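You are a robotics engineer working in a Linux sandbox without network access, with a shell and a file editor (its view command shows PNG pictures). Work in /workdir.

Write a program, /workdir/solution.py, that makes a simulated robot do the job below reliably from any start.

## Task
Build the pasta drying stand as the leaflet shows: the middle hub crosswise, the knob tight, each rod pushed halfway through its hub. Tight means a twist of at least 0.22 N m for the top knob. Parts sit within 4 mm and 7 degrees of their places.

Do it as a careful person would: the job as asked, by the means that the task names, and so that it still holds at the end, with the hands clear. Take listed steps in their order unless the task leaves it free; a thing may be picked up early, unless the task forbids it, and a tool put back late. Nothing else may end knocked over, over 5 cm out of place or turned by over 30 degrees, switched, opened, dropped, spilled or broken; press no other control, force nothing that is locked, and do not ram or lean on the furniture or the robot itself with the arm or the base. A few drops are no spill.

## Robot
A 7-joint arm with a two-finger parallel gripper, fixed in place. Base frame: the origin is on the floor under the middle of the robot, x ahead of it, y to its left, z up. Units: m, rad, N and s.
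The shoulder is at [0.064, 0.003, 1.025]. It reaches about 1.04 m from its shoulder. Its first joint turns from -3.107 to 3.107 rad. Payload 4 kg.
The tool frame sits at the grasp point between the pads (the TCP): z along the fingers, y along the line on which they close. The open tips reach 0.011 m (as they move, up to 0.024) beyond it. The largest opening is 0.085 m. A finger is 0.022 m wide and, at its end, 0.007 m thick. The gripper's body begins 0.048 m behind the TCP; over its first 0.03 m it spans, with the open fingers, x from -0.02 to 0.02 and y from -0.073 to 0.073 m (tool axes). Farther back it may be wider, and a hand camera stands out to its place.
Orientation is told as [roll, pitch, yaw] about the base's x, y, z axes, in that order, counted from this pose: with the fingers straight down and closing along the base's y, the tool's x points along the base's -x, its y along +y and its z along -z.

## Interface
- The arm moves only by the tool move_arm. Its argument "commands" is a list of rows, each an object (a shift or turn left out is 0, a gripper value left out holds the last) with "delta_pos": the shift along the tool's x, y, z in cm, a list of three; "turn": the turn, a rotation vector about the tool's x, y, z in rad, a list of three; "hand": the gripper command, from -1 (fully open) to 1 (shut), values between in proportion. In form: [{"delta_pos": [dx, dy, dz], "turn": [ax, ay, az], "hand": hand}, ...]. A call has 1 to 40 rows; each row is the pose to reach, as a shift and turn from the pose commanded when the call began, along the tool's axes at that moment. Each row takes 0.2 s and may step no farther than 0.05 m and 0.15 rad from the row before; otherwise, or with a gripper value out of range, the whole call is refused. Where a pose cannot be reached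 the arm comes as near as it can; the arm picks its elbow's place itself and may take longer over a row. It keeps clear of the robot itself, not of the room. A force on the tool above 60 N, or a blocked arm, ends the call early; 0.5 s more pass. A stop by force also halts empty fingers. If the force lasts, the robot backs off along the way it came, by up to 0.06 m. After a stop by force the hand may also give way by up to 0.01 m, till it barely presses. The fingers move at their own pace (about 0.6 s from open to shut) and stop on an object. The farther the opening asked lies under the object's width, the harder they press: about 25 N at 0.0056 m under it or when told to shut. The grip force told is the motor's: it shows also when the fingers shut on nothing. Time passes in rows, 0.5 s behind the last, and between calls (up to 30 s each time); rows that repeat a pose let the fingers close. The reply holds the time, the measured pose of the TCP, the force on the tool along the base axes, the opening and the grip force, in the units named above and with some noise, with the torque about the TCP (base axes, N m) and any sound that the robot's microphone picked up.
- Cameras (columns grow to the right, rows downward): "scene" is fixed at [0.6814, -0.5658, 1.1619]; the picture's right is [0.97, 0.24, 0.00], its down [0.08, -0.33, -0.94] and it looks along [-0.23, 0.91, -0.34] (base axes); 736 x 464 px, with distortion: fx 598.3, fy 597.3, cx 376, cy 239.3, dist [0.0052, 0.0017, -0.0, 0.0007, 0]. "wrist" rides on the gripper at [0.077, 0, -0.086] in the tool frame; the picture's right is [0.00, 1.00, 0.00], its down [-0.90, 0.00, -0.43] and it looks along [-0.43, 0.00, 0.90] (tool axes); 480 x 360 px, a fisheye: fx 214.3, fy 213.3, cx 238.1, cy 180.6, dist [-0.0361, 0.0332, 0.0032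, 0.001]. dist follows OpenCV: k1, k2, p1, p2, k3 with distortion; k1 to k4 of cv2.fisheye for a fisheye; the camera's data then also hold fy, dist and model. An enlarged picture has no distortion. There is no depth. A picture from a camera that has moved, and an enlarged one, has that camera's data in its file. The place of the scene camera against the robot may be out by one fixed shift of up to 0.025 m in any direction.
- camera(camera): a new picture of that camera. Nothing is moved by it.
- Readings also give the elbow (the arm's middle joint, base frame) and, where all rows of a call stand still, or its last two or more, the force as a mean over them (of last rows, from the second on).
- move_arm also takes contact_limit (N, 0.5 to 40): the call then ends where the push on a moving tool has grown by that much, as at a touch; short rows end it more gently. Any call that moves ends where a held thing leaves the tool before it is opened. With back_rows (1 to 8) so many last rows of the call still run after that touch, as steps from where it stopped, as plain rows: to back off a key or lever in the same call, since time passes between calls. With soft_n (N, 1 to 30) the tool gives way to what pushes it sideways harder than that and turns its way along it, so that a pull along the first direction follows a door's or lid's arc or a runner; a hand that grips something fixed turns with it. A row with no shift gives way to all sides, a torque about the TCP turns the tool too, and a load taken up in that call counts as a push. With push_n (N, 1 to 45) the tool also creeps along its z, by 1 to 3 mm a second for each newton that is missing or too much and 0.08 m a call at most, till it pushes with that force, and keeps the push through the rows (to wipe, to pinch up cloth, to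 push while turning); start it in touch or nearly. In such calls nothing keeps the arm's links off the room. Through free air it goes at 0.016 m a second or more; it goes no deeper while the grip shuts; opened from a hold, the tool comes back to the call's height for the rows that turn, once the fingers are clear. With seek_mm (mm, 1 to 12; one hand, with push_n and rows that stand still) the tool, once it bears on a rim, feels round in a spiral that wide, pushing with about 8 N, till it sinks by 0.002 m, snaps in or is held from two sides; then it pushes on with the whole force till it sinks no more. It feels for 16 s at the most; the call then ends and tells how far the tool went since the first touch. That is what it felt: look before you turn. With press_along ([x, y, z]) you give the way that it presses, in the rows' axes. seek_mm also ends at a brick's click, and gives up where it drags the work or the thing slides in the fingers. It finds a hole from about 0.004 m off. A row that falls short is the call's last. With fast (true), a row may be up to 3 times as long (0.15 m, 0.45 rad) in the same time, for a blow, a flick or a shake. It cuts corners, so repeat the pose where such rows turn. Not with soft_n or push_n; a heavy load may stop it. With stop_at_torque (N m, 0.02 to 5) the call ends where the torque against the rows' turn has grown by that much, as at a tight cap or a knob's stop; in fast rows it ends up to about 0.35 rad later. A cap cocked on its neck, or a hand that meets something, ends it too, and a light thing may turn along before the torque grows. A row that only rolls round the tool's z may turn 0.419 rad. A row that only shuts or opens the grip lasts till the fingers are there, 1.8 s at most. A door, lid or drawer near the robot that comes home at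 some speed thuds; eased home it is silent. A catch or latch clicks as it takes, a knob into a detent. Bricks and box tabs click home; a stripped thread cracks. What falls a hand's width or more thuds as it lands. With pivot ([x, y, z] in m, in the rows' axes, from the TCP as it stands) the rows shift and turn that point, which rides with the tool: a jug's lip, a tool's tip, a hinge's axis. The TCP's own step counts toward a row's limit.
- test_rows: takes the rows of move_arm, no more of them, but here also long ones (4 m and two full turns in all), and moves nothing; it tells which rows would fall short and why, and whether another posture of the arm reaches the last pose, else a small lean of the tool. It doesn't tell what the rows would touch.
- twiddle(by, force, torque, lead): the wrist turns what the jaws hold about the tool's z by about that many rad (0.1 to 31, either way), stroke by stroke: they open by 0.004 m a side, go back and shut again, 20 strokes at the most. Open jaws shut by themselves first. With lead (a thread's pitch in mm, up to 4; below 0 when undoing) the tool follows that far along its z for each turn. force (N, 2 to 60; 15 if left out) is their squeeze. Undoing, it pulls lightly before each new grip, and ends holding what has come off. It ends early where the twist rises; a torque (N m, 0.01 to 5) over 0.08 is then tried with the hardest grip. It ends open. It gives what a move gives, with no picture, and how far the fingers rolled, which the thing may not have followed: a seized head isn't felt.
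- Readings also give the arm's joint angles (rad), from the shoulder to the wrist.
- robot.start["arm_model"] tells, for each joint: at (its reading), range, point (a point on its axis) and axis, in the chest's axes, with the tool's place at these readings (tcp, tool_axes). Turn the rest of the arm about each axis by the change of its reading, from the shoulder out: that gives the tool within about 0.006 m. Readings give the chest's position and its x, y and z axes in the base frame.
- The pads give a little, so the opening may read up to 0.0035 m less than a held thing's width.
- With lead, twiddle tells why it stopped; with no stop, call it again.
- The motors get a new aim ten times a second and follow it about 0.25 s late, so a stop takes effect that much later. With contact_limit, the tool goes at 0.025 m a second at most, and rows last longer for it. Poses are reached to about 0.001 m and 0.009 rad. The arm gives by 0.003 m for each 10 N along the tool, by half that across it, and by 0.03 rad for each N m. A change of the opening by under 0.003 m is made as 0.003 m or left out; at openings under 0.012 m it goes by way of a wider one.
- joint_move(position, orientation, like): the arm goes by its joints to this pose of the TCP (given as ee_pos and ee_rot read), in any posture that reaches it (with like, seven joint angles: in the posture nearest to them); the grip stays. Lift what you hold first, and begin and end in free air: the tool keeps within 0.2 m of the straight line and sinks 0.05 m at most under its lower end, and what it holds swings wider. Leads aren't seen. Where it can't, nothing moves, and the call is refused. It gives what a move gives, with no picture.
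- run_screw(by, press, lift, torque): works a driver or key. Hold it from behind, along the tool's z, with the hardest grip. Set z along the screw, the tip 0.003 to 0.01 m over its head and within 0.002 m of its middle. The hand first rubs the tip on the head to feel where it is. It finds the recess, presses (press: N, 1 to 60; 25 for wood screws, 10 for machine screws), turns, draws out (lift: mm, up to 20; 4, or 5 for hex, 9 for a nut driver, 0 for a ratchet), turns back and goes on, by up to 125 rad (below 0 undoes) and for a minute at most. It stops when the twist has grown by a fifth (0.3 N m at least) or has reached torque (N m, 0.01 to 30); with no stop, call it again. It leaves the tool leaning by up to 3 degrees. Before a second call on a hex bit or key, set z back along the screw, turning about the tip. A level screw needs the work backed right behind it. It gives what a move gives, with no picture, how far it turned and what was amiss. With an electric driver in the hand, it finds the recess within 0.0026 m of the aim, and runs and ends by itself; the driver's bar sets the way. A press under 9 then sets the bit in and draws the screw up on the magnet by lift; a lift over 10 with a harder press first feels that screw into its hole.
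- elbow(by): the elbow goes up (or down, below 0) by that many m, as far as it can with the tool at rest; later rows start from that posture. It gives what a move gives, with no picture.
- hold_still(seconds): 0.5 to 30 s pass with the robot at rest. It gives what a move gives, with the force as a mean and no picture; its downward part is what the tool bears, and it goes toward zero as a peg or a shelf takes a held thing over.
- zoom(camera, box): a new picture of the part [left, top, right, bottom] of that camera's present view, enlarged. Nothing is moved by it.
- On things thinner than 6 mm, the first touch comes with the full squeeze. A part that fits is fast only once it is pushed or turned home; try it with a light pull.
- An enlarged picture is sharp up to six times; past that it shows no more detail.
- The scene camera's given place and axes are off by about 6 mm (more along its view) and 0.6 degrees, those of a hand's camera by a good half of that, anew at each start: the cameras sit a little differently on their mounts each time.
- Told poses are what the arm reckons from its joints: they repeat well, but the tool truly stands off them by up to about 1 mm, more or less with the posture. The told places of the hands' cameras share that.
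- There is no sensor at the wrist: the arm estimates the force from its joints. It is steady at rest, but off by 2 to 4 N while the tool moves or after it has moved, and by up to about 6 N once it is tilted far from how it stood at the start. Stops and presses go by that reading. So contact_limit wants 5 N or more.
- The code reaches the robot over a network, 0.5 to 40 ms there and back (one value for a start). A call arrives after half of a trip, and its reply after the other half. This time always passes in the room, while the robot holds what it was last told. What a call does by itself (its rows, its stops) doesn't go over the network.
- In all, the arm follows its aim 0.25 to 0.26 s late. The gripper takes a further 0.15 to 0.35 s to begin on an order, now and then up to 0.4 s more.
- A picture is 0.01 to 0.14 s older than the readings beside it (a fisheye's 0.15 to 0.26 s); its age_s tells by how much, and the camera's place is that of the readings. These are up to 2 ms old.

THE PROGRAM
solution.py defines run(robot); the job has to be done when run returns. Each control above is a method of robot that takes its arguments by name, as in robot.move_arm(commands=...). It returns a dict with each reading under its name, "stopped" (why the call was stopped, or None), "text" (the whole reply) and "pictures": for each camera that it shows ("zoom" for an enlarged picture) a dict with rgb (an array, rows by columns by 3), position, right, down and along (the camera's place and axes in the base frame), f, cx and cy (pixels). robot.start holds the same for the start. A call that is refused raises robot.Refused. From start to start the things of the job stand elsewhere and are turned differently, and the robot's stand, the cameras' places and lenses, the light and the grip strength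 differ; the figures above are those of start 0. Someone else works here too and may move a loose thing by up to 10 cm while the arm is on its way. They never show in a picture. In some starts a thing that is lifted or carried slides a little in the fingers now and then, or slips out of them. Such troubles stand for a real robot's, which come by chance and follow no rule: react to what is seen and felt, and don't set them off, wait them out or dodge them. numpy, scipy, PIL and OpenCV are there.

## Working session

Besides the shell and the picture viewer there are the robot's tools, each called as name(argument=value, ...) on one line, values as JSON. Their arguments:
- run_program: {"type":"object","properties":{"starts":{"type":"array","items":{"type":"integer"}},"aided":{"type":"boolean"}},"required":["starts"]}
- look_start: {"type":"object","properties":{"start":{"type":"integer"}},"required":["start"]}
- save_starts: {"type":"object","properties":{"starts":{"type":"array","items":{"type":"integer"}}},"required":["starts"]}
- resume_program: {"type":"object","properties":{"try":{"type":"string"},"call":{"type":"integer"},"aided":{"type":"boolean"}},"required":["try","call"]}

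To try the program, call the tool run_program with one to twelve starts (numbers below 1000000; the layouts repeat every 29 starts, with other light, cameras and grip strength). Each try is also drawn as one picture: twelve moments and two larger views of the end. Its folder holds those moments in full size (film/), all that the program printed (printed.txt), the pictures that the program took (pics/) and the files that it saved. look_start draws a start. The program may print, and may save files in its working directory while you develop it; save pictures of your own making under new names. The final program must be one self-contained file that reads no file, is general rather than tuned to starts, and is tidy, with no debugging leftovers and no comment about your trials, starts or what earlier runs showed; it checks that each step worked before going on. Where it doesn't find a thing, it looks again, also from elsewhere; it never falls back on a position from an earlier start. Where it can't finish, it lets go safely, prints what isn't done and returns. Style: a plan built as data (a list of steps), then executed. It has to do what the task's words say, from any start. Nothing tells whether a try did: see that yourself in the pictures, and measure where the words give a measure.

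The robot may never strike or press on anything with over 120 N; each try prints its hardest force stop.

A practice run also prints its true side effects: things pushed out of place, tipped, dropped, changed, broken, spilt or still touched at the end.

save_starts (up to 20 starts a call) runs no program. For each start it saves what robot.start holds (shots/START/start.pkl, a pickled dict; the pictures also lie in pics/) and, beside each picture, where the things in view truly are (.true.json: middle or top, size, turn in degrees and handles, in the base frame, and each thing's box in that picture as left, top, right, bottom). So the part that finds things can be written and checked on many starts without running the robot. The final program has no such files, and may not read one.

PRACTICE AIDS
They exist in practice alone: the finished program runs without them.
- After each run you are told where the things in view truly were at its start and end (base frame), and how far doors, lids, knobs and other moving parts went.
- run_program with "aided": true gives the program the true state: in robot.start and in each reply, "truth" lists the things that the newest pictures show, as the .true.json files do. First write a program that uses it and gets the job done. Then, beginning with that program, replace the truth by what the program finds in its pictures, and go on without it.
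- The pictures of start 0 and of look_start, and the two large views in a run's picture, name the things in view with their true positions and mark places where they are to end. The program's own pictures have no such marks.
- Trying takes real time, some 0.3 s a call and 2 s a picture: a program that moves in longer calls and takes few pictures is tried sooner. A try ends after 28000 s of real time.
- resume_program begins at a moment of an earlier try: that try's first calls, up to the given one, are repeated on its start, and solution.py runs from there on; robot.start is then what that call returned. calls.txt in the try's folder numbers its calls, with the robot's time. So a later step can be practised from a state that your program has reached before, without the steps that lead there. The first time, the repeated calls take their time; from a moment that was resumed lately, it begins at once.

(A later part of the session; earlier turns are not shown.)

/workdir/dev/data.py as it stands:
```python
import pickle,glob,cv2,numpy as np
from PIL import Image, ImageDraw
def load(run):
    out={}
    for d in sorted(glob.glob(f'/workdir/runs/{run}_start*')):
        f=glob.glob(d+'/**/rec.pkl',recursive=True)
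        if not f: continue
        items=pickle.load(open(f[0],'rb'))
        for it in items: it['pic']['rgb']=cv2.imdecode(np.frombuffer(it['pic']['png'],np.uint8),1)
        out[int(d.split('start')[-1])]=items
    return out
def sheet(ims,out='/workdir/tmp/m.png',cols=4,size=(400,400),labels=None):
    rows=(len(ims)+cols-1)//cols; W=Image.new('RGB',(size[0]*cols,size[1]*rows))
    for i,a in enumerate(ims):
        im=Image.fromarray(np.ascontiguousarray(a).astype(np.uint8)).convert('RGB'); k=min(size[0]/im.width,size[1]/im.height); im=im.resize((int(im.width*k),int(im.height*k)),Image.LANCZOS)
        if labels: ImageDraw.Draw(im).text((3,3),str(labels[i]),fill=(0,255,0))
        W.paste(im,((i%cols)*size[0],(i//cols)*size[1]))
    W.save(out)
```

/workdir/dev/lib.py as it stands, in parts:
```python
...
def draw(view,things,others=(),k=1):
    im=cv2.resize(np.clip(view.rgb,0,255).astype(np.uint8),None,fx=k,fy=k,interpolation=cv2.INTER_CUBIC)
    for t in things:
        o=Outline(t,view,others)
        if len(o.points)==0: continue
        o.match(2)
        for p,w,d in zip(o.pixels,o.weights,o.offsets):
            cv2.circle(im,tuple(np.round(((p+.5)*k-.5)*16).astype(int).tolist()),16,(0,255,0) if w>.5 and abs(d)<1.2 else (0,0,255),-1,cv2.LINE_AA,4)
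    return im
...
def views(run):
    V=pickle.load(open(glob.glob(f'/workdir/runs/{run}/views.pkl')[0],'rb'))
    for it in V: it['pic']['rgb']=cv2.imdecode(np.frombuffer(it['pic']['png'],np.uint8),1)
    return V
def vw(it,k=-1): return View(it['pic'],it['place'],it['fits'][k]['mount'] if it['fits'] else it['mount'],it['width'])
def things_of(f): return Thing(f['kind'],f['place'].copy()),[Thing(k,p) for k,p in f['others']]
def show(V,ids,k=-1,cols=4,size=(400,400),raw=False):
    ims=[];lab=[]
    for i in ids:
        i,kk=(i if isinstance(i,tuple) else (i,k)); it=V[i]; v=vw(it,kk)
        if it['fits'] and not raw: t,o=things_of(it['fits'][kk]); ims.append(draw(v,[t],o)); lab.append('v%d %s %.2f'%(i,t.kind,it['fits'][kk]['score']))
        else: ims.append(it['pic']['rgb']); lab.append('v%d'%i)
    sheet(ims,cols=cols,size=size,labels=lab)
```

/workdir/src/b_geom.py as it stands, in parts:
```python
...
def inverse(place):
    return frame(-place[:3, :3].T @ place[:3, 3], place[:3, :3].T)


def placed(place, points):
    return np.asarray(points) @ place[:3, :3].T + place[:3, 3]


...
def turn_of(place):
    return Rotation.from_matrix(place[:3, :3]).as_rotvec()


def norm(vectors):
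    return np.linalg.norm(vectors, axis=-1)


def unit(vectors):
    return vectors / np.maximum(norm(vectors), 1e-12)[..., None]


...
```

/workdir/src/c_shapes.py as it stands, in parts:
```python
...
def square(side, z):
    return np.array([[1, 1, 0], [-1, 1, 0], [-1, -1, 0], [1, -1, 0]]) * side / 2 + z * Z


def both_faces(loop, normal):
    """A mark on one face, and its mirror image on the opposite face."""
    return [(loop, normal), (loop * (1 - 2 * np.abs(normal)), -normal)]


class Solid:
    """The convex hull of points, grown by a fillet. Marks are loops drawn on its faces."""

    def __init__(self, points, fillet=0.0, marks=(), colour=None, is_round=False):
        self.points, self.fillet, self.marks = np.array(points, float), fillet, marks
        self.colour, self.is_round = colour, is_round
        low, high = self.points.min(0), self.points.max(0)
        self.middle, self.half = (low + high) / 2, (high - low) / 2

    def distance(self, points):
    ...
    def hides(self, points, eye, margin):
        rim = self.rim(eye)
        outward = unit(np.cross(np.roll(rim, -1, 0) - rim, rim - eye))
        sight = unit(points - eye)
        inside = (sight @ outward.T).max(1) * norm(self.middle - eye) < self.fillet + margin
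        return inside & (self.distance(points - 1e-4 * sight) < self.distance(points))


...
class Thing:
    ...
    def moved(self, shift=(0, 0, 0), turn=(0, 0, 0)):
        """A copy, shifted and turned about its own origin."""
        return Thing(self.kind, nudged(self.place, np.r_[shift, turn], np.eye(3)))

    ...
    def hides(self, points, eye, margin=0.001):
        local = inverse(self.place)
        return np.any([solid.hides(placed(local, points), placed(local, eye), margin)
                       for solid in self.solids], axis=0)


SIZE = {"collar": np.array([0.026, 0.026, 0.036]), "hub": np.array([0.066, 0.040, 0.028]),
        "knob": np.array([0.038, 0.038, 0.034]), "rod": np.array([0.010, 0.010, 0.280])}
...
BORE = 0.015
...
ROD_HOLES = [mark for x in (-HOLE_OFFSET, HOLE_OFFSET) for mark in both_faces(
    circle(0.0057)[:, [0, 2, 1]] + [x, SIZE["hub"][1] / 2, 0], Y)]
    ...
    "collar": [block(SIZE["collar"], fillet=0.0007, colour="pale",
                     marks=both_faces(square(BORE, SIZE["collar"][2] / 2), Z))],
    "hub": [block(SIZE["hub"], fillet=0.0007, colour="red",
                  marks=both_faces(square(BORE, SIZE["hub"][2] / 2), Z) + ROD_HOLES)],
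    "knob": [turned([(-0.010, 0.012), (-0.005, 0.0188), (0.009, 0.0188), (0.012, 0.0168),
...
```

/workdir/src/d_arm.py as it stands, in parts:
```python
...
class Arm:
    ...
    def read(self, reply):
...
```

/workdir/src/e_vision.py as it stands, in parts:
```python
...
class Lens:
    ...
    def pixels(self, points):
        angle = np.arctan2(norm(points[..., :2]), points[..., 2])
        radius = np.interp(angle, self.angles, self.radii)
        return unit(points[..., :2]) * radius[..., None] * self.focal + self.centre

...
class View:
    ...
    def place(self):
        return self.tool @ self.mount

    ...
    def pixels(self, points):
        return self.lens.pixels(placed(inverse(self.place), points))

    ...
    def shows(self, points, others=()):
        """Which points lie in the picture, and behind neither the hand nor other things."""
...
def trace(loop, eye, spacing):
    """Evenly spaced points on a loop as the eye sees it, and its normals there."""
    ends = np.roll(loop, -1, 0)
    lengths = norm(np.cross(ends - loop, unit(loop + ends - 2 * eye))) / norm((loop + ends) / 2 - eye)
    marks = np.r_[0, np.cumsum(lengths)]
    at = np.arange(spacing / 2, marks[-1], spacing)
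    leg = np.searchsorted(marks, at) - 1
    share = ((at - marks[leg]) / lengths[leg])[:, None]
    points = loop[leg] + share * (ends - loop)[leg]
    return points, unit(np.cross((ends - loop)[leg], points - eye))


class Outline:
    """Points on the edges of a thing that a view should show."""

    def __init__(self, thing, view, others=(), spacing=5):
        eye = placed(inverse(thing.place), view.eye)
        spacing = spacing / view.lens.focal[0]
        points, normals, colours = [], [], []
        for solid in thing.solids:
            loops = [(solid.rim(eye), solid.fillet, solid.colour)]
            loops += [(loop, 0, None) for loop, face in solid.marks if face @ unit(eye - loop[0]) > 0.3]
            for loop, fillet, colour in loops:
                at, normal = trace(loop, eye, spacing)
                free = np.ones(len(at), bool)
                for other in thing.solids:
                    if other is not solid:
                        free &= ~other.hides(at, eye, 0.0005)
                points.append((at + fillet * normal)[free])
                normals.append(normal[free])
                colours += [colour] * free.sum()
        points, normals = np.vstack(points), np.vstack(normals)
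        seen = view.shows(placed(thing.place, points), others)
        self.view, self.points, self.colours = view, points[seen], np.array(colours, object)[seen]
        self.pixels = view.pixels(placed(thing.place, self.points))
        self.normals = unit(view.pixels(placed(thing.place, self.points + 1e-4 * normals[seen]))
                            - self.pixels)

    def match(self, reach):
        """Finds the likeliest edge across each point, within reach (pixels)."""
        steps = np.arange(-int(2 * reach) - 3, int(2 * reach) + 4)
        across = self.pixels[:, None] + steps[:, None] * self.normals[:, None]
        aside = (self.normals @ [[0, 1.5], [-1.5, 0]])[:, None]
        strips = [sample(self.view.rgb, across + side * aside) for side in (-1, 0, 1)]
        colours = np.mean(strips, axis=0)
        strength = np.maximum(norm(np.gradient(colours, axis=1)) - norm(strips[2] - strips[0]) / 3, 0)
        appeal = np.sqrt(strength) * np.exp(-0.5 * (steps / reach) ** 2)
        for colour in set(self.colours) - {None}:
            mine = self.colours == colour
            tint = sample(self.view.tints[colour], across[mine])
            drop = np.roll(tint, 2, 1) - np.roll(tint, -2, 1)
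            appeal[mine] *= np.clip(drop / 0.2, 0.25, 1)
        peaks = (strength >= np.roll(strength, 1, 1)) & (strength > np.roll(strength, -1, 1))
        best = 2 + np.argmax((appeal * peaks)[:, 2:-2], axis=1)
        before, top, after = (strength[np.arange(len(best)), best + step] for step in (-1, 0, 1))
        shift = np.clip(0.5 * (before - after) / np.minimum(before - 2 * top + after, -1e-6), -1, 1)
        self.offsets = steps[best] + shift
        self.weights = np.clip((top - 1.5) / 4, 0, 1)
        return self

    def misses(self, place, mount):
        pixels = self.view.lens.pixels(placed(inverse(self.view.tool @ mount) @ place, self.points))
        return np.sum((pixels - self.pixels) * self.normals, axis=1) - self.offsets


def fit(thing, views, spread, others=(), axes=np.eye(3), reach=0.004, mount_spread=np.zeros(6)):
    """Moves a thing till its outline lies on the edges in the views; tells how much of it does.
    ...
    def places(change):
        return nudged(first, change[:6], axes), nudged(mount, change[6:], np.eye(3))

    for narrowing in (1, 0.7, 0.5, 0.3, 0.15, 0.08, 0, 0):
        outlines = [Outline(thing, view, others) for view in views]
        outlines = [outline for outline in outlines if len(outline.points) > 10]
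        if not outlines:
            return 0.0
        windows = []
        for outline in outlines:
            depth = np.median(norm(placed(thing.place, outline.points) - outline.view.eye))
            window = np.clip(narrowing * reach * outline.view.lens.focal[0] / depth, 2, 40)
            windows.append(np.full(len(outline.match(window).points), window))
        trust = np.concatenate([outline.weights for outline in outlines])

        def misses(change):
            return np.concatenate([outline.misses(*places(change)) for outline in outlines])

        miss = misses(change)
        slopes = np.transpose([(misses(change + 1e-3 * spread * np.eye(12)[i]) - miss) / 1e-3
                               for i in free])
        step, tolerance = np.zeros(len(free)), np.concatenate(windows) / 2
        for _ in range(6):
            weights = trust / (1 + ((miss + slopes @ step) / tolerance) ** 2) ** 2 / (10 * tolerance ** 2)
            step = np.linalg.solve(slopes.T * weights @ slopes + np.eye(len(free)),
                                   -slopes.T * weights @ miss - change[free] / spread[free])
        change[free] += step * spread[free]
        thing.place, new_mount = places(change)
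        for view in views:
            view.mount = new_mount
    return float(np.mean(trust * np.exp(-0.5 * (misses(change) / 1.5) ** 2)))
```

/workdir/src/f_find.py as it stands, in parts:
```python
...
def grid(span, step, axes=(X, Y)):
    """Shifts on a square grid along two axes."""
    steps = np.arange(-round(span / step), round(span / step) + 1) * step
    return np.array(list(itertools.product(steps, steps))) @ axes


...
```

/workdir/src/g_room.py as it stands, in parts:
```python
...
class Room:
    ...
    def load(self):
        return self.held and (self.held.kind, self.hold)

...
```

View /workdir/tmp/m.png

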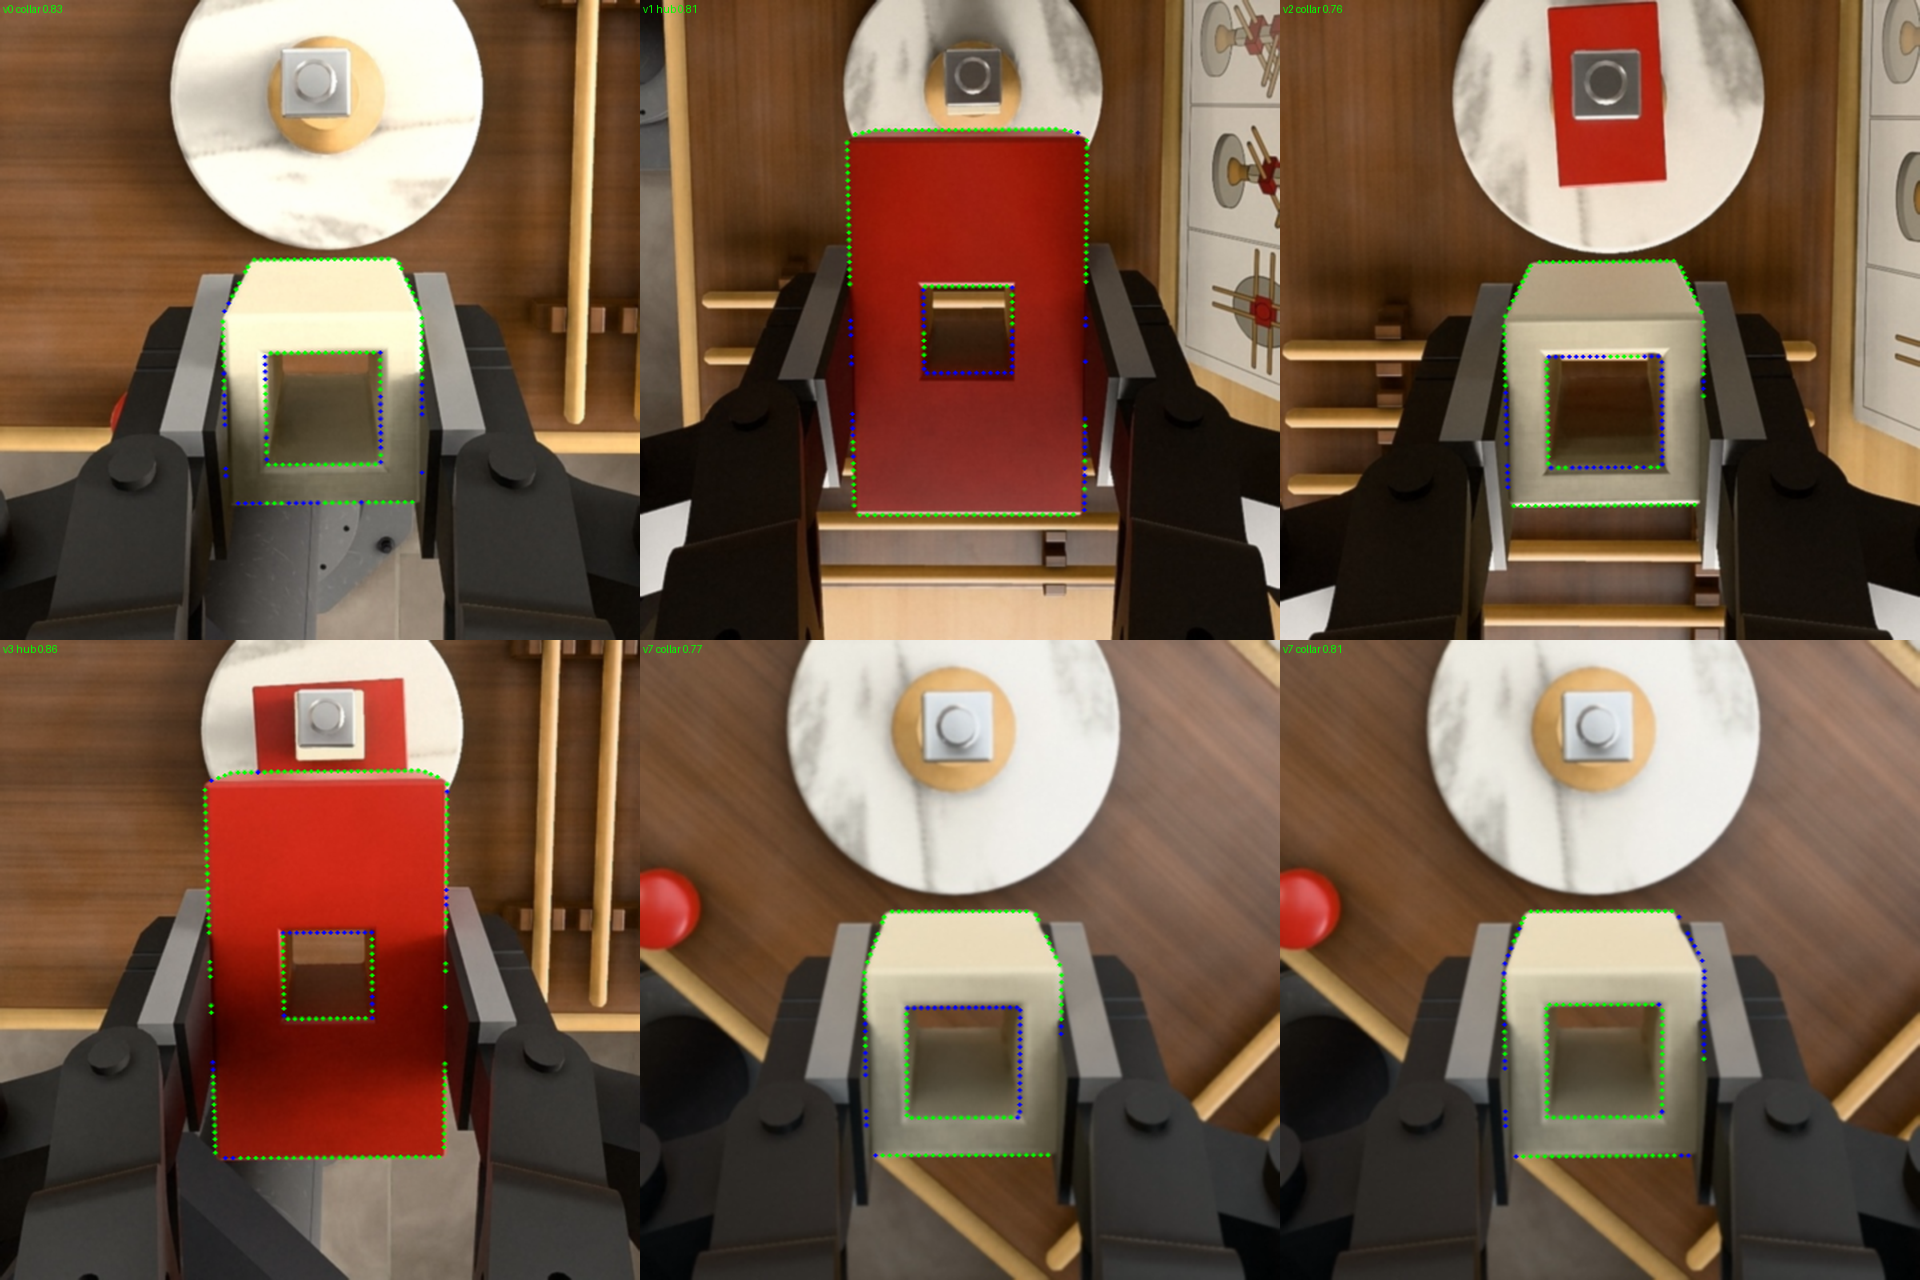

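```bash
cd /workdir; ls -lt dev tmp exp | head -70; cat > tmp/t.py <<'EOF'
exec(open('/workdir/dev/lib.py').read())
D=load('012')
for n,items in D.items():
    print(n,len(items),[it.get('tag') or it.get('name') for it in items][:60])
print(items[0].keys())
EOF
python3 tmp/t.py | cut -c1-700
```

```text
tmp:
total 25060
-rw-r--r-- 1 agent agent 1683637 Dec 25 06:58 m.png
-rw-r--r-- 1 agent agent     318 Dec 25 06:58 t.py
-rw-r--r-- 1 agent agent    2303 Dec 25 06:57 f1.txt
-rw-r--r-- 1 agent agent    2260 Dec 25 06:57 f2.txt
-rw-r--r-- 1 agent agent     707 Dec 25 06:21 d4.py
-rw-r--r-- 1 agent agent     553 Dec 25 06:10 d3.py
-rw-r--r-- 1 agent agent    1005 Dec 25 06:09 d2.py
-rw-r--r-- 1 agent agent     801 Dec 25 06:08 d1.py
-rw-r--r-- 1 agent agent    1487 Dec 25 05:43 t7.py
-rw-r--r-- 1 agent agent    5964 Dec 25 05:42 M012.pkl
-rw-r--r-- 1 agent agent     870 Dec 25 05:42 t6.py
-rw-r--r-- 1 agent agent    1587 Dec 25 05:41 t5.py
-rw-r--r-- 1 agent agent    1256 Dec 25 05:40 t4.py
-rw-r--r-- 1 agent agent    1256 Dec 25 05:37 t3.py
-rw-r--r-- 1 agent agent    1880 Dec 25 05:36 t2.py
-rw-r--r-- 1 agent agent     967 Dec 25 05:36 t1.py
-rw-r--r-- 1 agent agent    1127 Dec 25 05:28 k4.py
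-rw-r--r-- 1 agent agent     710 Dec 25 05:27 k3.py
-rw-r--r-- 1 agent agent     781 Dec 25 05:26 k2.py
-rw-r--r-- 1 agent agent 2019584 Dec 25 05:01 m2.png
-rw-r--r-- 1 agent agent  551561 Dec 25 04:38 h060.png
-rw-r--r-- 1 agent agent  556771 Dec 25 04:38 h057.png
-rw-r--r-- 1 agent agent  537563 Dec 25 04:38 h054.png
-rw-r--r-- 1 agent agent    4828 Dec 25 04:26 k.py
-rw-r--r-- 1 agent agent 2743454 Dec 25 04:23 b.png
-rw-r--r-- 1 agent agent 2271410 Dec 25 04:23 a.png
-rw-r--r-- 1 agent agent 2692703 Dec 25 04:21 sc24.png
-rw-r--r-- 1 agent agent 3058635 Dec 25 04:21 sc18.png
-rw-r--r-- 1 agent agent 3193513 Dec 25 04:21 sc12.png
-rw-r--r-- 1 agent agent 3081394 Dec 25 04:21 sc6.png
-rw-r--r-- 1 agent agent 3162039 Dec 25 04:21 sc0.png

dev:
total 40
-rw-r--r-- 1 agent agent 2353 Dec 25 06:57 lib.py
-rw-r--r-- 1 agent agent 5599 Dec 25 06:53 fake.py
-rw-r--r-- 1 agent agent 1042 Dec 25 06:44 kin.py
-rw-r--r-- 1 agent agent 4614 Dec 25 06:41 trace.py
-rw-r--r-- 1 agent agent  774 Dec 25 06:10 dbg.py
-rw-r--r-- 1 agent agent  969 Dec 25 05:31 data.py
-rw-r--r-- 1 agent agent 2607 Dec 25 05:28 collect1.py
-rw-r--r-- 1 agent agent 1383 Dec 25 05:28 rec.py

exp:
total 36
-rw-r--r-- 1 agent agent  799 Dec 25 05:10 e6.py
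-rw-r--r-- 1 agent agent 2695 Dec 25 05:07 e5.py
-rw-r--r-- 1 agent agent 2528 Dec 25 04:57 e4.py
-rw-r--r-- 1 agent agent 4039 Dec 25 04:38 lib0.py
-rw-r--r-- 1 agent agent 3704 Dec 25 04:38 e3.py
-rw-r--r-- 1 agent agent 1699 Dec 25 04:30 e2.py
-rw-r--r-- 1 agent agent  749 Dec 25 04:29 mont.py
-rw-r--r-- 1 agent agent 1116 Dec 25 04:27 e1.py
-rw-r--r-- 1 agent agent 1523 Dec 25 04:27 kin.py
29 30 ['survey0', 'foot0', 'far collar', 'far hub', 'far collar', 'far hub', 'far collar', 'far hub', 'far top knob', 'rack0', 'survey1', 'cal disc', 'cal top', 'cal disc', 'cal top', 'cal disc', 'cal top', 'cal disc', 'cal top', 'cal disc', 'cal top', 'survey rack', 'rack1', 'survey parts', 'near wide', 'near collar', 'near wide', 'near hub', 'near wide', 'near top knob']
30 24 ['survey0', 'foot0', 'far collar', 'far hub', 'far collar', 'far hub', 'far collar', 'far hub', 'far top knob', 'rack0', 'survey1', 'cal disc', 'cal top', 'cal disc', 'cal top', 'cal disc', 'cal top', 'cal disc', 'cal top', 'cal disc', 'cal top', 'survey rack', 'rack1', 'survey parts']
32 30 ['survey0', 'foot0', 'far collar', 'far hub', 'far collar', 'far hub', 'far collar', 'far hub', 'far top knob', 'rack0', 'survey1', 'cal disc', 'cal top', 'cal disc', 'cal top', 'cal disc', 'cal top', 'cal disc', 'cal top', 'cal disc', 'cal top', 'survey rack', 'rack1', 'survey parts', 'near wide', 'near collar', 'near wide', 'near hub', 'near wide', 'near top knob']
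33 30 ['survey0', 'foot0', 'far collar', 'far hub', 'far collar', 'far hub', 'far collar', 'far hub', 'far top knob', 'rack0', 'survey1', 'cal disc', 'cal top', 'cal disc', 'cal top', 'cal disc', 'cal top', 'cal disc', 'cal top', 'cal disc', 'cal top', 'survey rack', 'rack1', 'survey parts', 'near wide', 'near collar', 'near wide', 'near hub', 'near wide', 'near top knob']
35 28 ['survey0', 'foot0', 'far collar', 'far hub', 'far collar', 'far hub', 'far collar', 'far hub', 'far top knob', 'rack0', 'survey1', 'cal disc', 'cal top', 'cal disc', 'cal top', 'cal disc', 'cal top', 'cal disc', 'cal top', 'cal disc', 'cal top', 'survey rack', 'rack1', 'survey parts', 'near wide', 'near collar', 'near wide', 'near hub']
36 26 ['survey0', 'foot0', 'far collar', 'far hub', 'far collar', 'far hub', 'far collar', 'far hub', 'far top knob', 'rack0', 'survey1', 'cal disc', 'cal top', 'cal disc', 'cal top', 'cal disc', 'cal top', 'cal disc', 'cal top', 'cal disc', 'cal top', 'survey rack', 'rack1', 'survey parts', 'near wide', 'near collar']
37 30 ['survey0', 'foot0', 'far collar', 'far hub', 'far collar', 'far hub', 'far collar', 'far hub', 'far top knob', 'rack0', 'survey1', 'cal disc', 'cal top', 'cal disc', 'cal top', 'cal disc', 'cal top', 'cal disc', 'cal top', 'cal disc', 'cal top', 'survey rack', 'rack1', 'survey parts', 'near wide', 'near collar', 'near wide', 'near hub', 'near wide', 'near top knob']
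42 30 ['survey0', 'foot0', 'far collar', 'far hub', 'far collar', 'far hub', 'far collar', 'far hub', 'far top knob', 'rack0', 'survey1', 'cal disc', 'cal top', 'cal disc', 'cal top', 'cal disc', 'cal top', 'cal disc', 'cal top', 'cal disc', 'cal top', 'survey rack', 'rack1', 'survey parts', 'near wide', 'near collar', 'near wide', 'near hub', 'near wide', 'near top knob']
48 26 ['survey0', 'foot0', 'far collar', 'far hub', 'far collar', 'far hub', 'far collar', 'far hub', 'far top knob', 'rack0', 'survey1', 'cal disc', 'cal top', 'cal disc', 'cal top', 'cal disc', 'cal top', 'cal disc', 'cal top', 'cal disc', 'cal top', 'survey rack', 'rack1', 'survey parts', 'near wide', 'near collar']
51 28 ['survey0', 'foot0', 'far collar', 'far hub', 'far collar', 'far hub', 'far collar', 'far hub', 'far top knob', 'rack0', 'survey1', 'cal disc', 'cal top', 'cal disc', 'cal top', 'cal disc', 'cal top', 'cal disc', 'cal top', 'cal disc', 'cal top', 'survey rack', 'rack1', 'survey parts', 'near wide', 'near collar', 'near wide', 'near hub']
55 26 ['survey0', 'foot0', 'far collar', 'far hub', 'far collar', 'far hub', 'far collar', 'far hub', 'far top knob', 'rack0', 'survey1', 'cal disc', 'cal top', 'cal disc', 'cal top', 'cal disc', 'cal top', 'cal disc', 'cal top', 'cal disc', 'cal top', 'survey rack', 'rack1', 'survey parts', 'near wide', 'near collar']
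56 28 ['survey0', 'foot0', 'far collar', 'far hub', 'far collar', 'far hub', 'far collar', 'far hub', 'far top knob', 'rack0', 'survey1', 'cal disc', 'cal top', 'cal disc', 'cal top', 'cal disc', 'cal top', 'cal disc', 'cal top', 'cal disc', 'cal top', 'survey rack', 'rack1', 'survey parts', 'near wide', 'near collar', 'near wide', 'near top knob']
dict_keys(['tag', 'pic', 'place', 'width', 'joints', 'truth'])
```

```bash
cd /workdir; cat tmp/t5.py; echo ------; cat tmp/t7.py; echo -----; cat tmp/t6.py
```

```text
exec(open('/workdir/dev/lib.py').read())
D=load('012'); ims=[]; M={}
for s,its in D.items():
    T=true_things(its[0]['truth']); f0=[t for t in T if t.kind=='foot'][0]; f=Thing('foot',f0.place.copy())
    V=[mkview(it) for it in its if it['tag']=='cal disc']
    fit(f,V,[.01,.01,.01,0,0,.1],reach=0.008,mount_spread=[.004]*3+[.007]*3)
    sc=fit(f,V,[.01,.01,.01,0,0,.1],reach=0.002,mount_spread=[.004]*3+[.007]*3); m=V[0].mount
    print(s,'%.2f'%sc,(f.position-f0.position)*1000,(m[:3,3]-MOUNT0[:3,3])*1000)
    v=mkview(its[0],m); L,sc=spot_leaflet(v,f); M[s]=(m,f.place,L.place)
    for tag in ('survey0','survey1','survey parts'):
      v=mkview([i for i in its if i['tag']==tag][0],m)
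      for tint,kinds in (('red',('hub','knob')),('pale',('collar',))):
        B=spot_blobs(v,tint,f.position[2]+0.022,[f,L]); B=[b for b in B if norm(b-f.position)<0.6]
        print('  ',tint,[int(min(norm((b-x.position)[:2]) for x in T if x.kind in kinds)*1000) for b in B][:10],end='')
      print()
    for tag in ('rack1',):
        v=mkview([i for i in its if i['tag']==tag][0],m)
        Rr=spot_rods(v,f.position[2]+0.019,[f,L])[:9]; out=[]
        for r in Rr:
            sc=fit(r,[v],[.005,.005,.01,.03,.03,0],[f,L],axes=r.place[:3,:3],reach=0.005)
            x=min((x for x in T if x.kind=='rod'),key=lambda x:norm(x.position-r.position)); e=(r.position-x.position)*1000
            out.append('%.2f(%d,%d)'%(sc,norm(e[:2]),e[2]))
        print('   ',tag,*out)
        if len(ims)<8: ims.append(draw(v,Rr))
pickle.dump(M,open('tmp/M012.pkl','wb'))
sheet(ims,cols=4,size=(480,480))
------
exec(open('/workdir/dev/lib.py').read())
D=load('012'); ims=[]; M=pickle.load(open('tmp/M012.pkl','rb')); rng=np.random.default_rng(0)
for s,its in D.items():
    m,fp,lp=M[s]; f=Thing('foot',fp); L=Thing('leaflet',lp); T=true_things(its[0]['truth']); out=[]
    v=mkview(its[0],m)
    B=[b for b in spot_blobs(v,'pale',fp[2,3]+.022,[f,L]) if norm(b-f.position)<.6]
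    print(s,[int(min(norm((b-x.position)[:2]) for x in T if x.kind=='collar')*1000) for b in B][:10])
    truth=its[0]['truth']; t0=time.time()
    for it in its:
        if it['truth']: truth=it['truth']
        if not (it['tag'].startswith('far') or it['tag'].startswith('near ')) or it['tag']=='near wide': continue
        kind=NAMES[it['tag'].split(' ',1)[1]]; v=mkview(it,m); c=v.on_level(np.array([240.,240]),0.77)
        x=min(true_things(truth,kind),key=lambda t:norm(t.position-c))
        th,sc=identify(v,['collar'] if kind=='collar' else ['hub','knob'],x.position+rng.uniform(-.015,.015,3),fp[2,3],[f,L])
        e=(th.position-x.position)*1000; per={'collar':QUARTER,'hub':np.pi,'knob':1e-9}[kind]
        ok=th.kind==kind and abs(th.place[2,2]-x.place[2,2])<.1
        out.append('%s%s%s %.2f(%.1f,%.1f,%.0f)'%('' if ok else '!!',it['tag'][0],kind[0],sc,norm(e[:2]),e[2],np.degrees(wrap(heading_of(th.place[:3,0])-heading_of(x.place[:3,0]),per))))
        if (not ok or sc<0.8) and len(ims)<12: ims.append(draw(v,[th],[f,L]))
    print('  ',*out,'%.1fs'%(time.time()-t0))
sheet(ims,cols=4,size=(400,400))
-----
exec(open('/workdir/dev/lib.py').read())
D=load('012'); ims=[]; M=pickle.load(open('tmp/M012.pkl','rb'))
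for s,its in D.items():
    m,fp,lp=M[s]; f=Thing('foot',fp); L=Thing('leaflet',lp.copy())
    V=[mkview(i,m) for i in its if i['tag'].startswith('survey')]
    ax=frame(turn=-np.pi/4*Z)[:3,:3]
    sc=fit(L,V,[.02,.02,.01,.2,0,.05],[f],axes=ax,reach=0.02)
    print(s,'%.2f'%sc,np.arccos(L.place[2,2]),(L.position[2]-fp[2,3])*1000,ax.T@(L.position-lp[:3,3])*1000)
    M[s]=(m,fp,L.place)
    if s in (29,32,37,56):
        v=V[0]; im=draw(v,[L],k=2)
        B=[b for b in spot_blobs(v,'pale',fp[2,3]+.022,[f,L]) if norm(b-f.position)<.6]
        for i,b in enumerate(B[:12]): cv2.putText(im,str(i),tuple((2*v.pixels(b)).astype(int).tolist()),0,.6,(255,0,255),2)
        ims.append(im[:560])
pickle.dump(M,open('tmp/M012.pkl','wb'))
sheet(ims,cols=2,size=(860,500))
```

```bash
cd /workdir; cp -r src tmp/src_bak1; python3 - <<'EOF'
s=open('src/c_shapes.py').read()
s=s.replace('''def both_faces(loop, normal):
    """A mark on one face, and its mirror image on the opposite face."""
    return [(loop, normal), (loop * (1 - 2 * np.abs(normal)), -normal)]
''','''def both_faces(loop, normal):
    """A mark on one face, and its mirror image on the opposite face."""
    return [(loop, normal), (loop * (1 - 2 * np.abs(normal)), -normal)]


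def creases(size):
    """The edges of a block, each as a mark on two faces."""
    half, marks = np.array(size) / 2 - 0.0002, []
    for one, other in itertools.combinations([X, Y, Z, -X, -Y, -Z], 2):
        if one @ other == 0:
            ends = one + other + np.outer([-0.9, 0.9], np.cross(one, other))
            marks.append((ends * half, np.array([one, other])))
    return marks
''')
s=s.replace('''                     marks=both_faces(square(BORE, SIZE["collar"][2] / 2), Z))],''','''                     marks=both_faces(square(BORE, SIZE["collar"][2] / 2), Z) + creases(SIZE["collar"]))],''')
s=s.replace('''square(BORE, SIZE["hub"][2] / 2), Z) + ROD_HOLES)],''','''square(BORE, SIZE["hub"][2] / 2), Z) + ROD_HOLES + creases(SIZE["hub"]))],''')
open('src/c_shapes.py','w').write(s)
s=open('src/e_vision.py').read()
s=s.replace('''            loops += [(loop, 0, None) for loop, face in solid.marks if face @ unit(eye - loop[0]) > 0.3]
''','''            loops += [(loop, 0, None) for loop, faces in solid.marks
                      if np.min(faces @ unit(eye - loop[0])) > 0.25]
''')
s=s.replace('''    at = np.arange(spacing / 2, marks[-1], spacing)
''','''    at = np.arange(spacing / 2, marks[-1 if len(loop) > 2 else 1], spacing)
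''')
s=s.replace('''        windows = []
        for outline in outlines:
            depth = np.median(norm(placed(thing.place, outline.points) - outline.view.eye))
            window = np.clip(narrowing * reach * outline.view.lens.focal[0] / depth, 2, 40)
            windows.append(np.full(len(outline.match(window).points), window))
''','''        windows = []
        for outline in outlines:
            least = max(2, 0.0005 * outline.scale)
            window = np.clip(narrowing * reach * outline.scale, least, 40)
            windows.append(np.full(len(outline.match(window).points), window))
''')
s=s.replace('''    return float(np.mean(trust * np.exp(-0.5 * (misses(change) / 1.5) ** 2)))''','''    agreement = trust * np.exp(-0.5 * (misses(change) / (1.5 * tolerance)) ** 2)
    return float(agreement.sum() / max(len(agreement), 40))''')
s=s.replace('''        self.pixels = view.pixels(placed(thing.place, self.points))
''','''        self.scale = view.lens.focal[0] / np.median(norm(points - eye))
        self.pixels = view.pixels(placed(thing.place, self.points))
''')
open('src/e_vision.py','w').write(s)
EOF
sed -i 's/fp\[2,3\],\[f,L\])$/[fp[2,3]],[f,L])/' tmp/t7.py
cat > tmp/t8.py <<'EOF'
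exec(open('/workdir/dev/lib.py').read())
V=views('013_start60'); W=views('013_start63')
ids=[i for i,it in enumerate(V) if it['fits'] and it['fits'][-1]['kind']=='foot' and i>10]
for it in [V[i] for i in ids]+[W[39]]:
    f=it['fits'][0]; v=vw(it,0); t,o=things_of(f); t.place=f['first'].copy(); ax=it['place'][:3,:3]
    spread=np.array([0.002,0.0005,0.002,0.005,0.03,0.005]); out=[]
    a=t.moved(); sc=fit(a,[v],spread,o,ax); d=lambda a: '%s %.0f'%(np.round((a.position-t.position)@ax*1000,1)[::2],np.degrees(turn_of(a.place@inverse(t.place))@ax[:,1]))
    slid=[t.moved(sh,p*ax[:,1]) for p in (0,-.25,.25) for sh in grid(.007,.007,ax.T[::2])]
    S=[fit(x,[v],spread*[2,1,2,1,5,1],o,ax) for x in slid]; k=np.argsort(S)[::-1]
    print(t.kind,'%.2f'%sc,d(a),'|',*['%.2f %s;'%(S[i],d(slid[i])) for i in k[[0,2,4,7,10,14]]])
EOF
export OMP_NUM_THREADS=1; (python3 tmp/t7.py > tmp/o7.txt 2>&1 &); python3 tmp/t8.py; sleep 45; cat tmp/o7.txt
```

```text
collar 0.89 [-0.  -0.3] -1 | 0.89 [-0.  -0.3] -1; 0.75 [-8.3  2.5] -15; 0.57 [ 1.4 -5.8] 7; 0.55 [ 4.2 -0.6] -6; 0.52 [-4.2  0.7] 14; 0.48 [-1.9  5.3] -6;
hub 0.81 [ 0.2 -0.2] -1 | 0.84 [-0.3  0.7] -0; 0.81 [ 0.6 -0.3] -2; 0.81 [ 0.2 -0.2] -1; 0.78 [-1.1  0.5] 4; 0.71 [ 1.6 -8.7] -19; 0.66 [-1.5 -1. ] -8;
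collar 0.79 [-0.9  0.8] 1 | 0.80 [-1.3  1.4] 1; 0.79 [-1.2  1.3] 1; 0.71 [ 2. -1.] 5; 0.64 [ 0.5 -4.6] 8; 0.62 [-7.6  8.5] 9; 0.55 [-11.1  -5.2] 9;
hub 0.87 [-0.3 -0.2] 0 | 0.87 [-0.3 -0.2] 0; 0.87 [-0.3 -0.2] 0; 0.87 [-0.3 -0.2] 0; 0.74 [-2.2  1.7] -3; 0.62 [-1.5 -4.4] -15; 0.51 [-3.3 -2.6] 4;
collar 0.69 [-0.1 -1. ] 1 | 0.77 [-1.1  0.7] 2; 0.73 [-3.4  2.8] 9; 0.62 [-3.6  1.5] 24; 0.59 [-0.1  7.4] 15; 0.53 [-6.9  5.6] -2; 0.50 [ 5.8 -5.2] 12;
hub 0.84 [-0.   0.1] 0 | 0.84 [-0.   0.1] 0; 0.84 [-0.1  0.2] 0; 0.83 [-0.   0.1] 0; 0.64 [-2.8  2.6] -4; 0.62 [-4.7  4.3] -9; 0.50 [-1.6 -6.2] -21;
knob 0.86 [ 0. -0.] -0 | 0.87 [ 0.3 -0.3] 1; 0.86 [ 0.5 -0.6] 2; 0.86 [ 0.3 -0.4] 2; 0.76 [-0.6  0.6] -10; 0.74 [-1.2  1.4] -13; 0.56 [ 3.6 -2.5] -16;
collar 0.77 [-0.  -0.6] -0 | 0.86 [ 1.3 -2.1] -1; 0.77 [-1.9  1.6] 2; 0.65 [-5.4  1.8] -9; 0.61 [-2.9  7.1] -6; 0.55 [-9.3  9.9] 10; 0.49 [-6. -7.] -16;
29 [4, 2, 5, 116, 256, 273, 234, 190, 80, 186]
   fc 0.96(0.8,-0.8,0) fh 0.94(1.0,-0.5,-0) fc 0.95(0.8,-0.6,0) fh 0.93(1.0,-0.5,-0) fc 0.97(0.4,-0.8,-0) fh 0.92(1.0,-1.1,0) fk 0.97(0.8,-0.8,0) nc 0.96(0.5,-0.4,-0) nh 0.96(0.7,-0.5,0) nk 0.96(1.1,-0.0,0) 3.5s
30 [2, 5, 145, 12, 214, 295, 230, 335, 224, 421]
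   fc 0.64(8.3,11.6,-2) fh 0.94(0.6,-0.0,-0) fc 0.81(0.4,-0.2,0) fh 0.93(0.9,-0.2,-0) fc 0.89(0.5,-0.2,-0) fh 0.89(1.1,-0.4,-0) fk 0.97(0.6,0.6,0) 2.6s
32 [2, 5, 282, 7, 314, 824, 349, 292, 404, 345]
   fc 0.95(2.0,-0.5,0) fh 0.91(1.1,-0.9,-1) fc 0.87(1.4,-0.7,1) fh 0.94(1.9,-0.5,-0) fc 0.93(1.4,-0.5,-0) fh 0.94(2.2,-0.6,-0) fk 0.98(1.6,-0.1,-0) nc 0.90(0.5,-0.5,0) nh 0.93(1.0,-0.0,0) nk 0.97(1.3,0.9,0) 3.6s
33 [13, 431, 4, 2, 113, 395, 107, 279, 125, 207]
   fc 0.93(0.3,-0.0,0) fh 0.95(0.9,-0.6,-0) fc 0.96(1.0,-0.3,0) fh 0.93(0.8,-0.8,0) fc 0.80(0.8,-0.6,-0) fh 0.92(0.7,-0.7,-0) fk 0.96(0.3,-0.7,-0) nc 0.94(1.2,-0.2,-0) nh 0.94(1.2,-0.5,-0) nk 0.98(0.5,0.2,-0) 3.9s
35 [4, 7, 4, 126, 337, 292, 212, 661, 107, 211]
   fc 0.92(1.3,-0.3,0) fh 0.94(1.1,-0.6,0) fc 0.98(1.5,-0.2,-0) fh 0.92(0.9,-0.6,0) fc 0.87(1.0,-0.7,0) fh 0.91(1.0,-0.5,0) fk 0.96(1.3,-0.8,0) nc 0.97(0.7,0.3,0) nh 0.95(1.1,0.1,0) 3.3s
36 [10, 4, 5, 328, 262, 156, 371, 374, 79, 340]
   fc 0.88(0.2,-0.6,0) fh 0.91(0.6,-0.6,-0) fc 0.77(0.7,-0.7,-1) fh 0.92(0.7,-1.0,-0) fc 0.85(1.2,-0.7,-1) fh 0.92(1.2,-1.1,-0) fk 0.97(0.8,-0.5,0) nc 0.95(0.6,-0.2,0) 2.9s
37 [4, 203, 3, 423, 378, 357, 5, 176, 276, 168]
   fc 0.91(0.7,-1.1,-1) fh 0.88(0.9,-1.1,-0) fc 0.97(0.9,-0.9,0) fh 0.89(1.3,-1.4,-0) fc 0.51(8.1,11.0,-1) fh 0.95(1.6,-1.6,0) fk 0.97(0.6,-1.2,0) nc 0.45(2.4,10.5,-2) nh 0.95(0.8,-1.0,0) nk 0.98(0.6,-0.4,0) 4.2s
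42 [6, 4, 1, 368, 92, 336, 283, 274, 266, 249]
   fc 0.81(1.8,-0.5,0) fh 0.92(1.3,-0.7,-0) fc 0.79(1.2,-0.4,-0) fh 0.88(2.1,-0.5,-0) fc 0.83(1.9,-0.4,-0) fh 0.89(1.8,-0.8,-1) fk 0.97(0.5,-0.6,-0) nc 0.94(0.8,-0.5,-0) nh 0.96(0.6,-0.7,0) nk 0.98(0.4,-0.1,0) 3.8s
48 [2, 13, 11, 286, 717, 203, 243, 358, 369, 373]
   fc 0.97(1.1,-0.1,-0) fh 0.94(0.6,-0.2,-0) fc 0.94(1.2,0.2,0) fh 0.94(0.4,-0.2,-0) fc 0.89(0.2,-0.3,1) fh 0.88(0.8,-0.5,-1) fk 0.98(0.5,-0.2,0) nc 0.94(0.1,0.5,0) 2.5s
51 [4, 10, 77, 97, 11, 119, 345, 321, 386, 148]
   fc 0.85(0.8,-0.4,0) fh 0.92(1.2,-0.4,0) fc 0.70(10.7,11.7,-1) fh 0.95(0.4,-0.5,0) fc 0.87(1.6,-0.4,0) fh 0.92(1.0,-0.2,1) fk 0.96(1.0,0.6,0) nc 0.91(0.9,-0.3,-0) nh 0.92(0.8,-0.9,1) 3.2s
55 [0, 6, 13, 230, 281, 132, 157, 280, 324, 212]
   fc 0.98(1.1,-0.3,-0) fh 0.94(0.8,-0.5,0) fc 0.90(0.7,-0.6,0) fh 0.92(0.5,-1.0,0) fc 0.80(0.5,-1.1,-0) fh 0.89(1.2,-0.9,0) fk 0.97(0.6,-0.8,0) nc 0.96(0.1,-0.3,-0) 2.6s
56 [7, 8, 3, 336, 383, 534, 411, 579, 478, 231]
   fc 0.85(1.5,-0.6,-1) fh 0.92(0.7,-0.9,0) fc 0.86(0.6,-0.6,-1) fh 0.96(0.6,-0.9,-0) fc 0.73(0.8,-0.8,1) fh 0.88(0.8,-1.4,-0) fk 0.95(0.2,-1.1,-0) nc 0.82(0.6,-1.0,-1) nk 0.93(0.4,-1.2,-0) 3.4s
```

```bash
cd /workdir; python3 - <<'EOF'
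s=open('src/e_vision.py').read()
a=s.index('class Outline:'); b=s.index('    def match(self')
s=s[:a]+'''class Outline:
    """Points on the edges of a thing that a view should show. Marks count less than rims."""

    def __init__(self, thing, view, others=(), spacing=5):
        eye = placed(inverse(thing.place), view.eye)
        points, normals, colours, worths = [], [], [], []
        for solid in thing.solids:
            loops = [(solid.rim(eye), solid.fillet, solid.colour, 1.0)]
            loops += [(loop, 0, None, 0.5) for loop, faces in solid.marks
                      if np.min(faces @ unit(eye - loop[0])) > 0.25]
            for loop, fillet, colour, worth in loops:
                at, normal = trace(loop, eye, spacing / view.lens.focal[0])
                free = np.ones(len(at), bool)
                for other in thing.solids:
                    if other is not solid:
                        free &= ~other.hides(at, eye, 0.0005)
                points.append((at + fillet * normal)[free])
                normals.append(normal[free])
                colours += [colour] * free.sum()
                worths += [worth] * free.sum()
        points, normals = np.vstack(points), np.vstack(normals)
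        seen = view.shows(placed(thing.place, points), others)
        self.view, self.points, self.worths = view, points[seen], np.array(worths)[seen]
        self.colours = np.array(colours, object)[seen]
        self.scale = view.lens.focal[0] / np.median(norm(thing.solids[0].points - eye))
        self.pixels = view.pixels(placed(thing.place, self.points))
        beside = view.pixels(placed(thing.place, self.points + 1e-4 * normals[seen]))
        self.normals = unit(beside - self.pixels)

'''+s[b:]
s=s.replace("        self.weights = np.clip((top - 1.5) / 4, 0, 1)","        self.weights = self.worths * np.clip((top - 1.5) / 4, 0, 1)")
s=s.replace("    return float(agreement.sum() / max(len(agreement), 40))","    return float(agreement.sum() / max(sum(outline.worths.sum() for outline in outlines), 40))")
s=s.replace("np.median(norm(thing.solids[0].points - eye))","np.median(norm(self.points - eye)) if seen.any() else 0")
open('src/e_vision.py','w').write(s)
s=open('dev/lib.py').read()
s=s.replace("if w>.5 and","if w>.3 and")
open('dev/lib.py','w').write(s)
EOF
sed -i 's/\[fp\[2,3\]\],\[f,L\])$/[fp[2,3],fp[2,3]-.012],[f,L])/' tmp/t7.py
export OMP_NUM_THREADS=1; (python3 tmp/t7.py > tmp/o7.txt 2>&1 &); python3 tmp/t8.py; sleep 65; grep -v '^[0-9]' tmp/o7.txt
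```

```text
collar 0.88 [-0.1 -0.2] -1 | 0.88 [-0.  -0.3] -1; 0.62 [-4.9  4.9] 5; 0.58 [-8.3  8.5] 10; 0.56 [ 7.1 -5.1] 8; 0.53 [-1.2 -3.7] -16; 0.49 [ 5.3 -3.9] -13;
hub 0.83 [ 0.2 -0.2] -1 | 0.86 [-0.3  0.7] -0; 0.83 [ 0.3 -0.3] -1; 0.82 [ 0.6 -0.3] -2; 0.77 [-0.5 -0.4] 3; 0.68 [ 1.6 -8.7] -19; 0.50 [  3.6 -10.8] -2;
collar 0.82 [-0.8  0.8] 1 | 0.81 [-1.  1.] 1; 0.80 [-1.3  1.5] 1; 0.68 [-4.9 -6.8] -9; 0.63 [-7.5  8.4] 9; 0.61 [-7.1 -8.9] 3; 0.56 [-1.1 -4.1] -17;
hub 0.90 [-0.3 -0.2] 0 | 0.90 [-0.3 -0.2] 0; 0.90 [-0.3 -0.2] 0; 0.87 [-0.7 -0.3] 3; 0.76 [-2.2  1.7] -3; 0.70 [-3.2  1.7] 1; 0.57 [-1.5 -4.5] -15;
collar 0.79 [-0.3  0.1] -1 | 0.82 [-1.1  0.7] 2; 0.78 [-3.1  2.5] 9; 0.69 [-4.   2.7] 17; 0.60 [-1.   5.9] 11; 0.53 [ 3.2 -1.1] -14; 0.51 [-6.9  5.6] -2;
hub 0.86 [-0.   0.1] 0 | 0.87 [-0.   0.1] 0; 0.87 [-0.   0.1] 0; 0.86 [-0.4  0.1] 2; 0.76 [ 0.9 -0.6] 0; 0.66 [-3.   2.8] -4; 0.58 [ 4. -2.] -8;
knob 0.86 [ 0. -0.] -0 | 0.87 [ 0.3 -0.3] 1; 0.87 [ 0.4 -0.5] 2; 0.86 [0. 0.] -0; 0.80 [ 1.  -1.3] 4; 0.73 [-1.2  1.4] -13; 0.56 [ 3.6 -2.5] -16;
collar 0.82 [-0.1 -0.5] -0 | 0.82 [-0.1 -0.5] -0; 0.79 [-2.2  2. ] 2; 0.64 [-6.5  6.7] 7; 0.57 [-7.6  3.1] -12; 0.56 [0.1 1.5] 11; 0.50 [ 2.  -0.6] -17;
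```

```bash
cd /workdir; sleep 5; grep -v '^[0-9]' tmp/o7.txt
```

```text
(no output)
```

```bash
cd /workdir; sleep 20; cat tmp/o7.txt | grep -v '^[0-9]'; ps aux | grep t7 | head -3
```

```text
   fc 0.97(0.9,-0.8,0) fh 0.94(0.8,-0.9,-0) fc 0.95(0.7,-0.7,-0) fh 0.94(1.1,-0.9,-0) fc 0.98(0.4,-0.9,-0) fh 0.94(1.0,-1.1,0) fk 0.97(0.8,-0.8,0) nc 0.97(0.5,-0.4,-0) nh 0.97(0.7,-0.5,0) nk 0.96(1.1,-0.0,0) 7.9s
   fc 0.75(0.6,-0.2,-1) fh 0.95(0.6,-0.8,-0) fc 0.88(0.3,-0.2,0) fh 0.94(1.0,-0.4,-0) fc 0.93(0.5,-0.1,-0) fh 0.93(1.1,-0.4,-0) fk 0.97(0.6,0.6,0) 6.2s
   fc 0.95(1.9,-0.7,0) fh 0.92(0.9,-1.1,-1) fc 0.91(1.3,-0.8,0) fh 0.95(1.7,-0.8,-0) fc 0.94(1.2,-0.5,-1) fh 0.93(1.9,-0.9,0) fk 0.98(1.6,-0.1,-0) nc 0.91(0.6,-0.4,-0) nh 0.96(1.0,-0.1,0) nk 0.97(1.3,0.9,0) 8.7s
   fc 0.95(0.4,-0.1,0) fh 0.96(1.0,-0.7,-0) fc 0.97(1.0,-0.4,1) fh 0.95(0.9,-0.9,0) fc 0.87(0.8,-0.6,-0) fh 0.93(0.9,-0.8,-0) fk 0.96(0.3,-0.7,-0) nc 0.96(1.2,-0.2,-0) nh 0.96(1.2,-0.5,-0) nk 0.98(0.5,0.2,-0) 8.6s
   fc 0.95(1.3,-0.4,0) fh 0.95(1.0,-0.8,0) fc 0.99(1.5,-0.2,-0) fh 0.94(0.9,-0.8,0) fc 0.91(1.1,-0.7,0) fh 0.92(1.0,-0.7,0) fk 0.96(1.3,-0.8,0) nc 0.98(0.7,0.2,0) nh 0.97(1.1,0.1,0) 7.2s
   fc 0.93(0.2,-0.7,0) fh 0.92(0.5,-1.1,-0) fc 0.84(0.7,-0.7,-0) fh 0.93(0.8,-1.0,-0) fc 0.89(1.3,-0.7,-1) fh 0.94(1.2,-1.2,-0) fk 0.97(0.8,-0.5,0) nc 0.96(0.6,-0.2,0) 5.6s
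   fc 0.93(0.6,-1.1,-0) fh 0.90(0.9,-1.1,-0) fc 0.98(0.9,-0.9,0) fh 0.89(1.4,-1.7,-0) fc 0.84(1.0,-1.3,-0) fh 0.96(1.6,-1.6,0) fk 0.97(0.6,-1.2,0) nc 1.00(0.2,-1.0,-0) nh 0.97(0.8,-1.1,0) nk 0.98(0.6,-0.4,0) 7.9s
   fc 0.88(1.8,-0.5,0) fh 0.93(0.9,-0.9,-0) fc 0.86(1.2,-0.4,-0) fh 0.89(1.8,-0.7,-0) fc 0.88(1.9,-0.4,-0) fh 0.92(1.7,-0.9,-1) fk 0.97(0.5,-0.6,-0) nc 0.95(0.8,-0.5,-0) nh 0.97(0.6,-0.7,0) nk 0.98(0.4,-0.1,0) 8.5s
   fc 0.97(1.0,-0.1,-0) fh 0.96(0.2,-0.7,-0) fc 0.96(1.1,0.2,0) fh 0.94(0.2,-0.4,-0) fc 0.91(0.1,-0.3,-0) fh 0.88(0.5,-0.7,-0) fk 0.98(0.5,-0.2,0) nc 0.95(0.1,0.4,0) 5.7s
   fc 0.91(0.7,-0.4,0) fh 0.94(1.1,-0.4,0) fc 0.90(0.9,-0.3,1) fh 0.96(0.5,-0.6,0) fc 0.91(1.7,-0.1,-0) fh 0.91(1.0,-0.2,1) fk 0.96(1.0,0.6,0) nc 0.93(1.0,-0.2,0) nh 0.95(0.8,-0.9,1) 7.1s
   fc 0.99(1.1,-0.4,-0) fh 0.94(0.2,-1.0,0) fc 0.93(0.7,-0.6,0) fh 0.94(0.6,-1.2,0) fc 0.87(0.5,-1.1,-0) fh 0.90(1.0,-0.9,0) fk 0.97(0.6,-0.8,0) nc 0.97(0.1,-0.3,-0) 6.3s
   fc 0.90(1.4,-0.6,-1) fh 0.94(0.6,-1.0,0) fc 0.91(0.6,-0.6,-1) fh 0.97(0.5,-1.1,-0) fc 0.81(0.8,-0.8,1) fh 0.89(0.8,-1.4,-0) fk 0.95(0.2,-1.1,-0) nc 0.88(0.7,-1.0,-1) nk 0.93(0.4,-1.2,-0) 8.0s
agent     3982  0.0  0.0   4320  2672 ?        S    07:03   0:00 grep t7
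```

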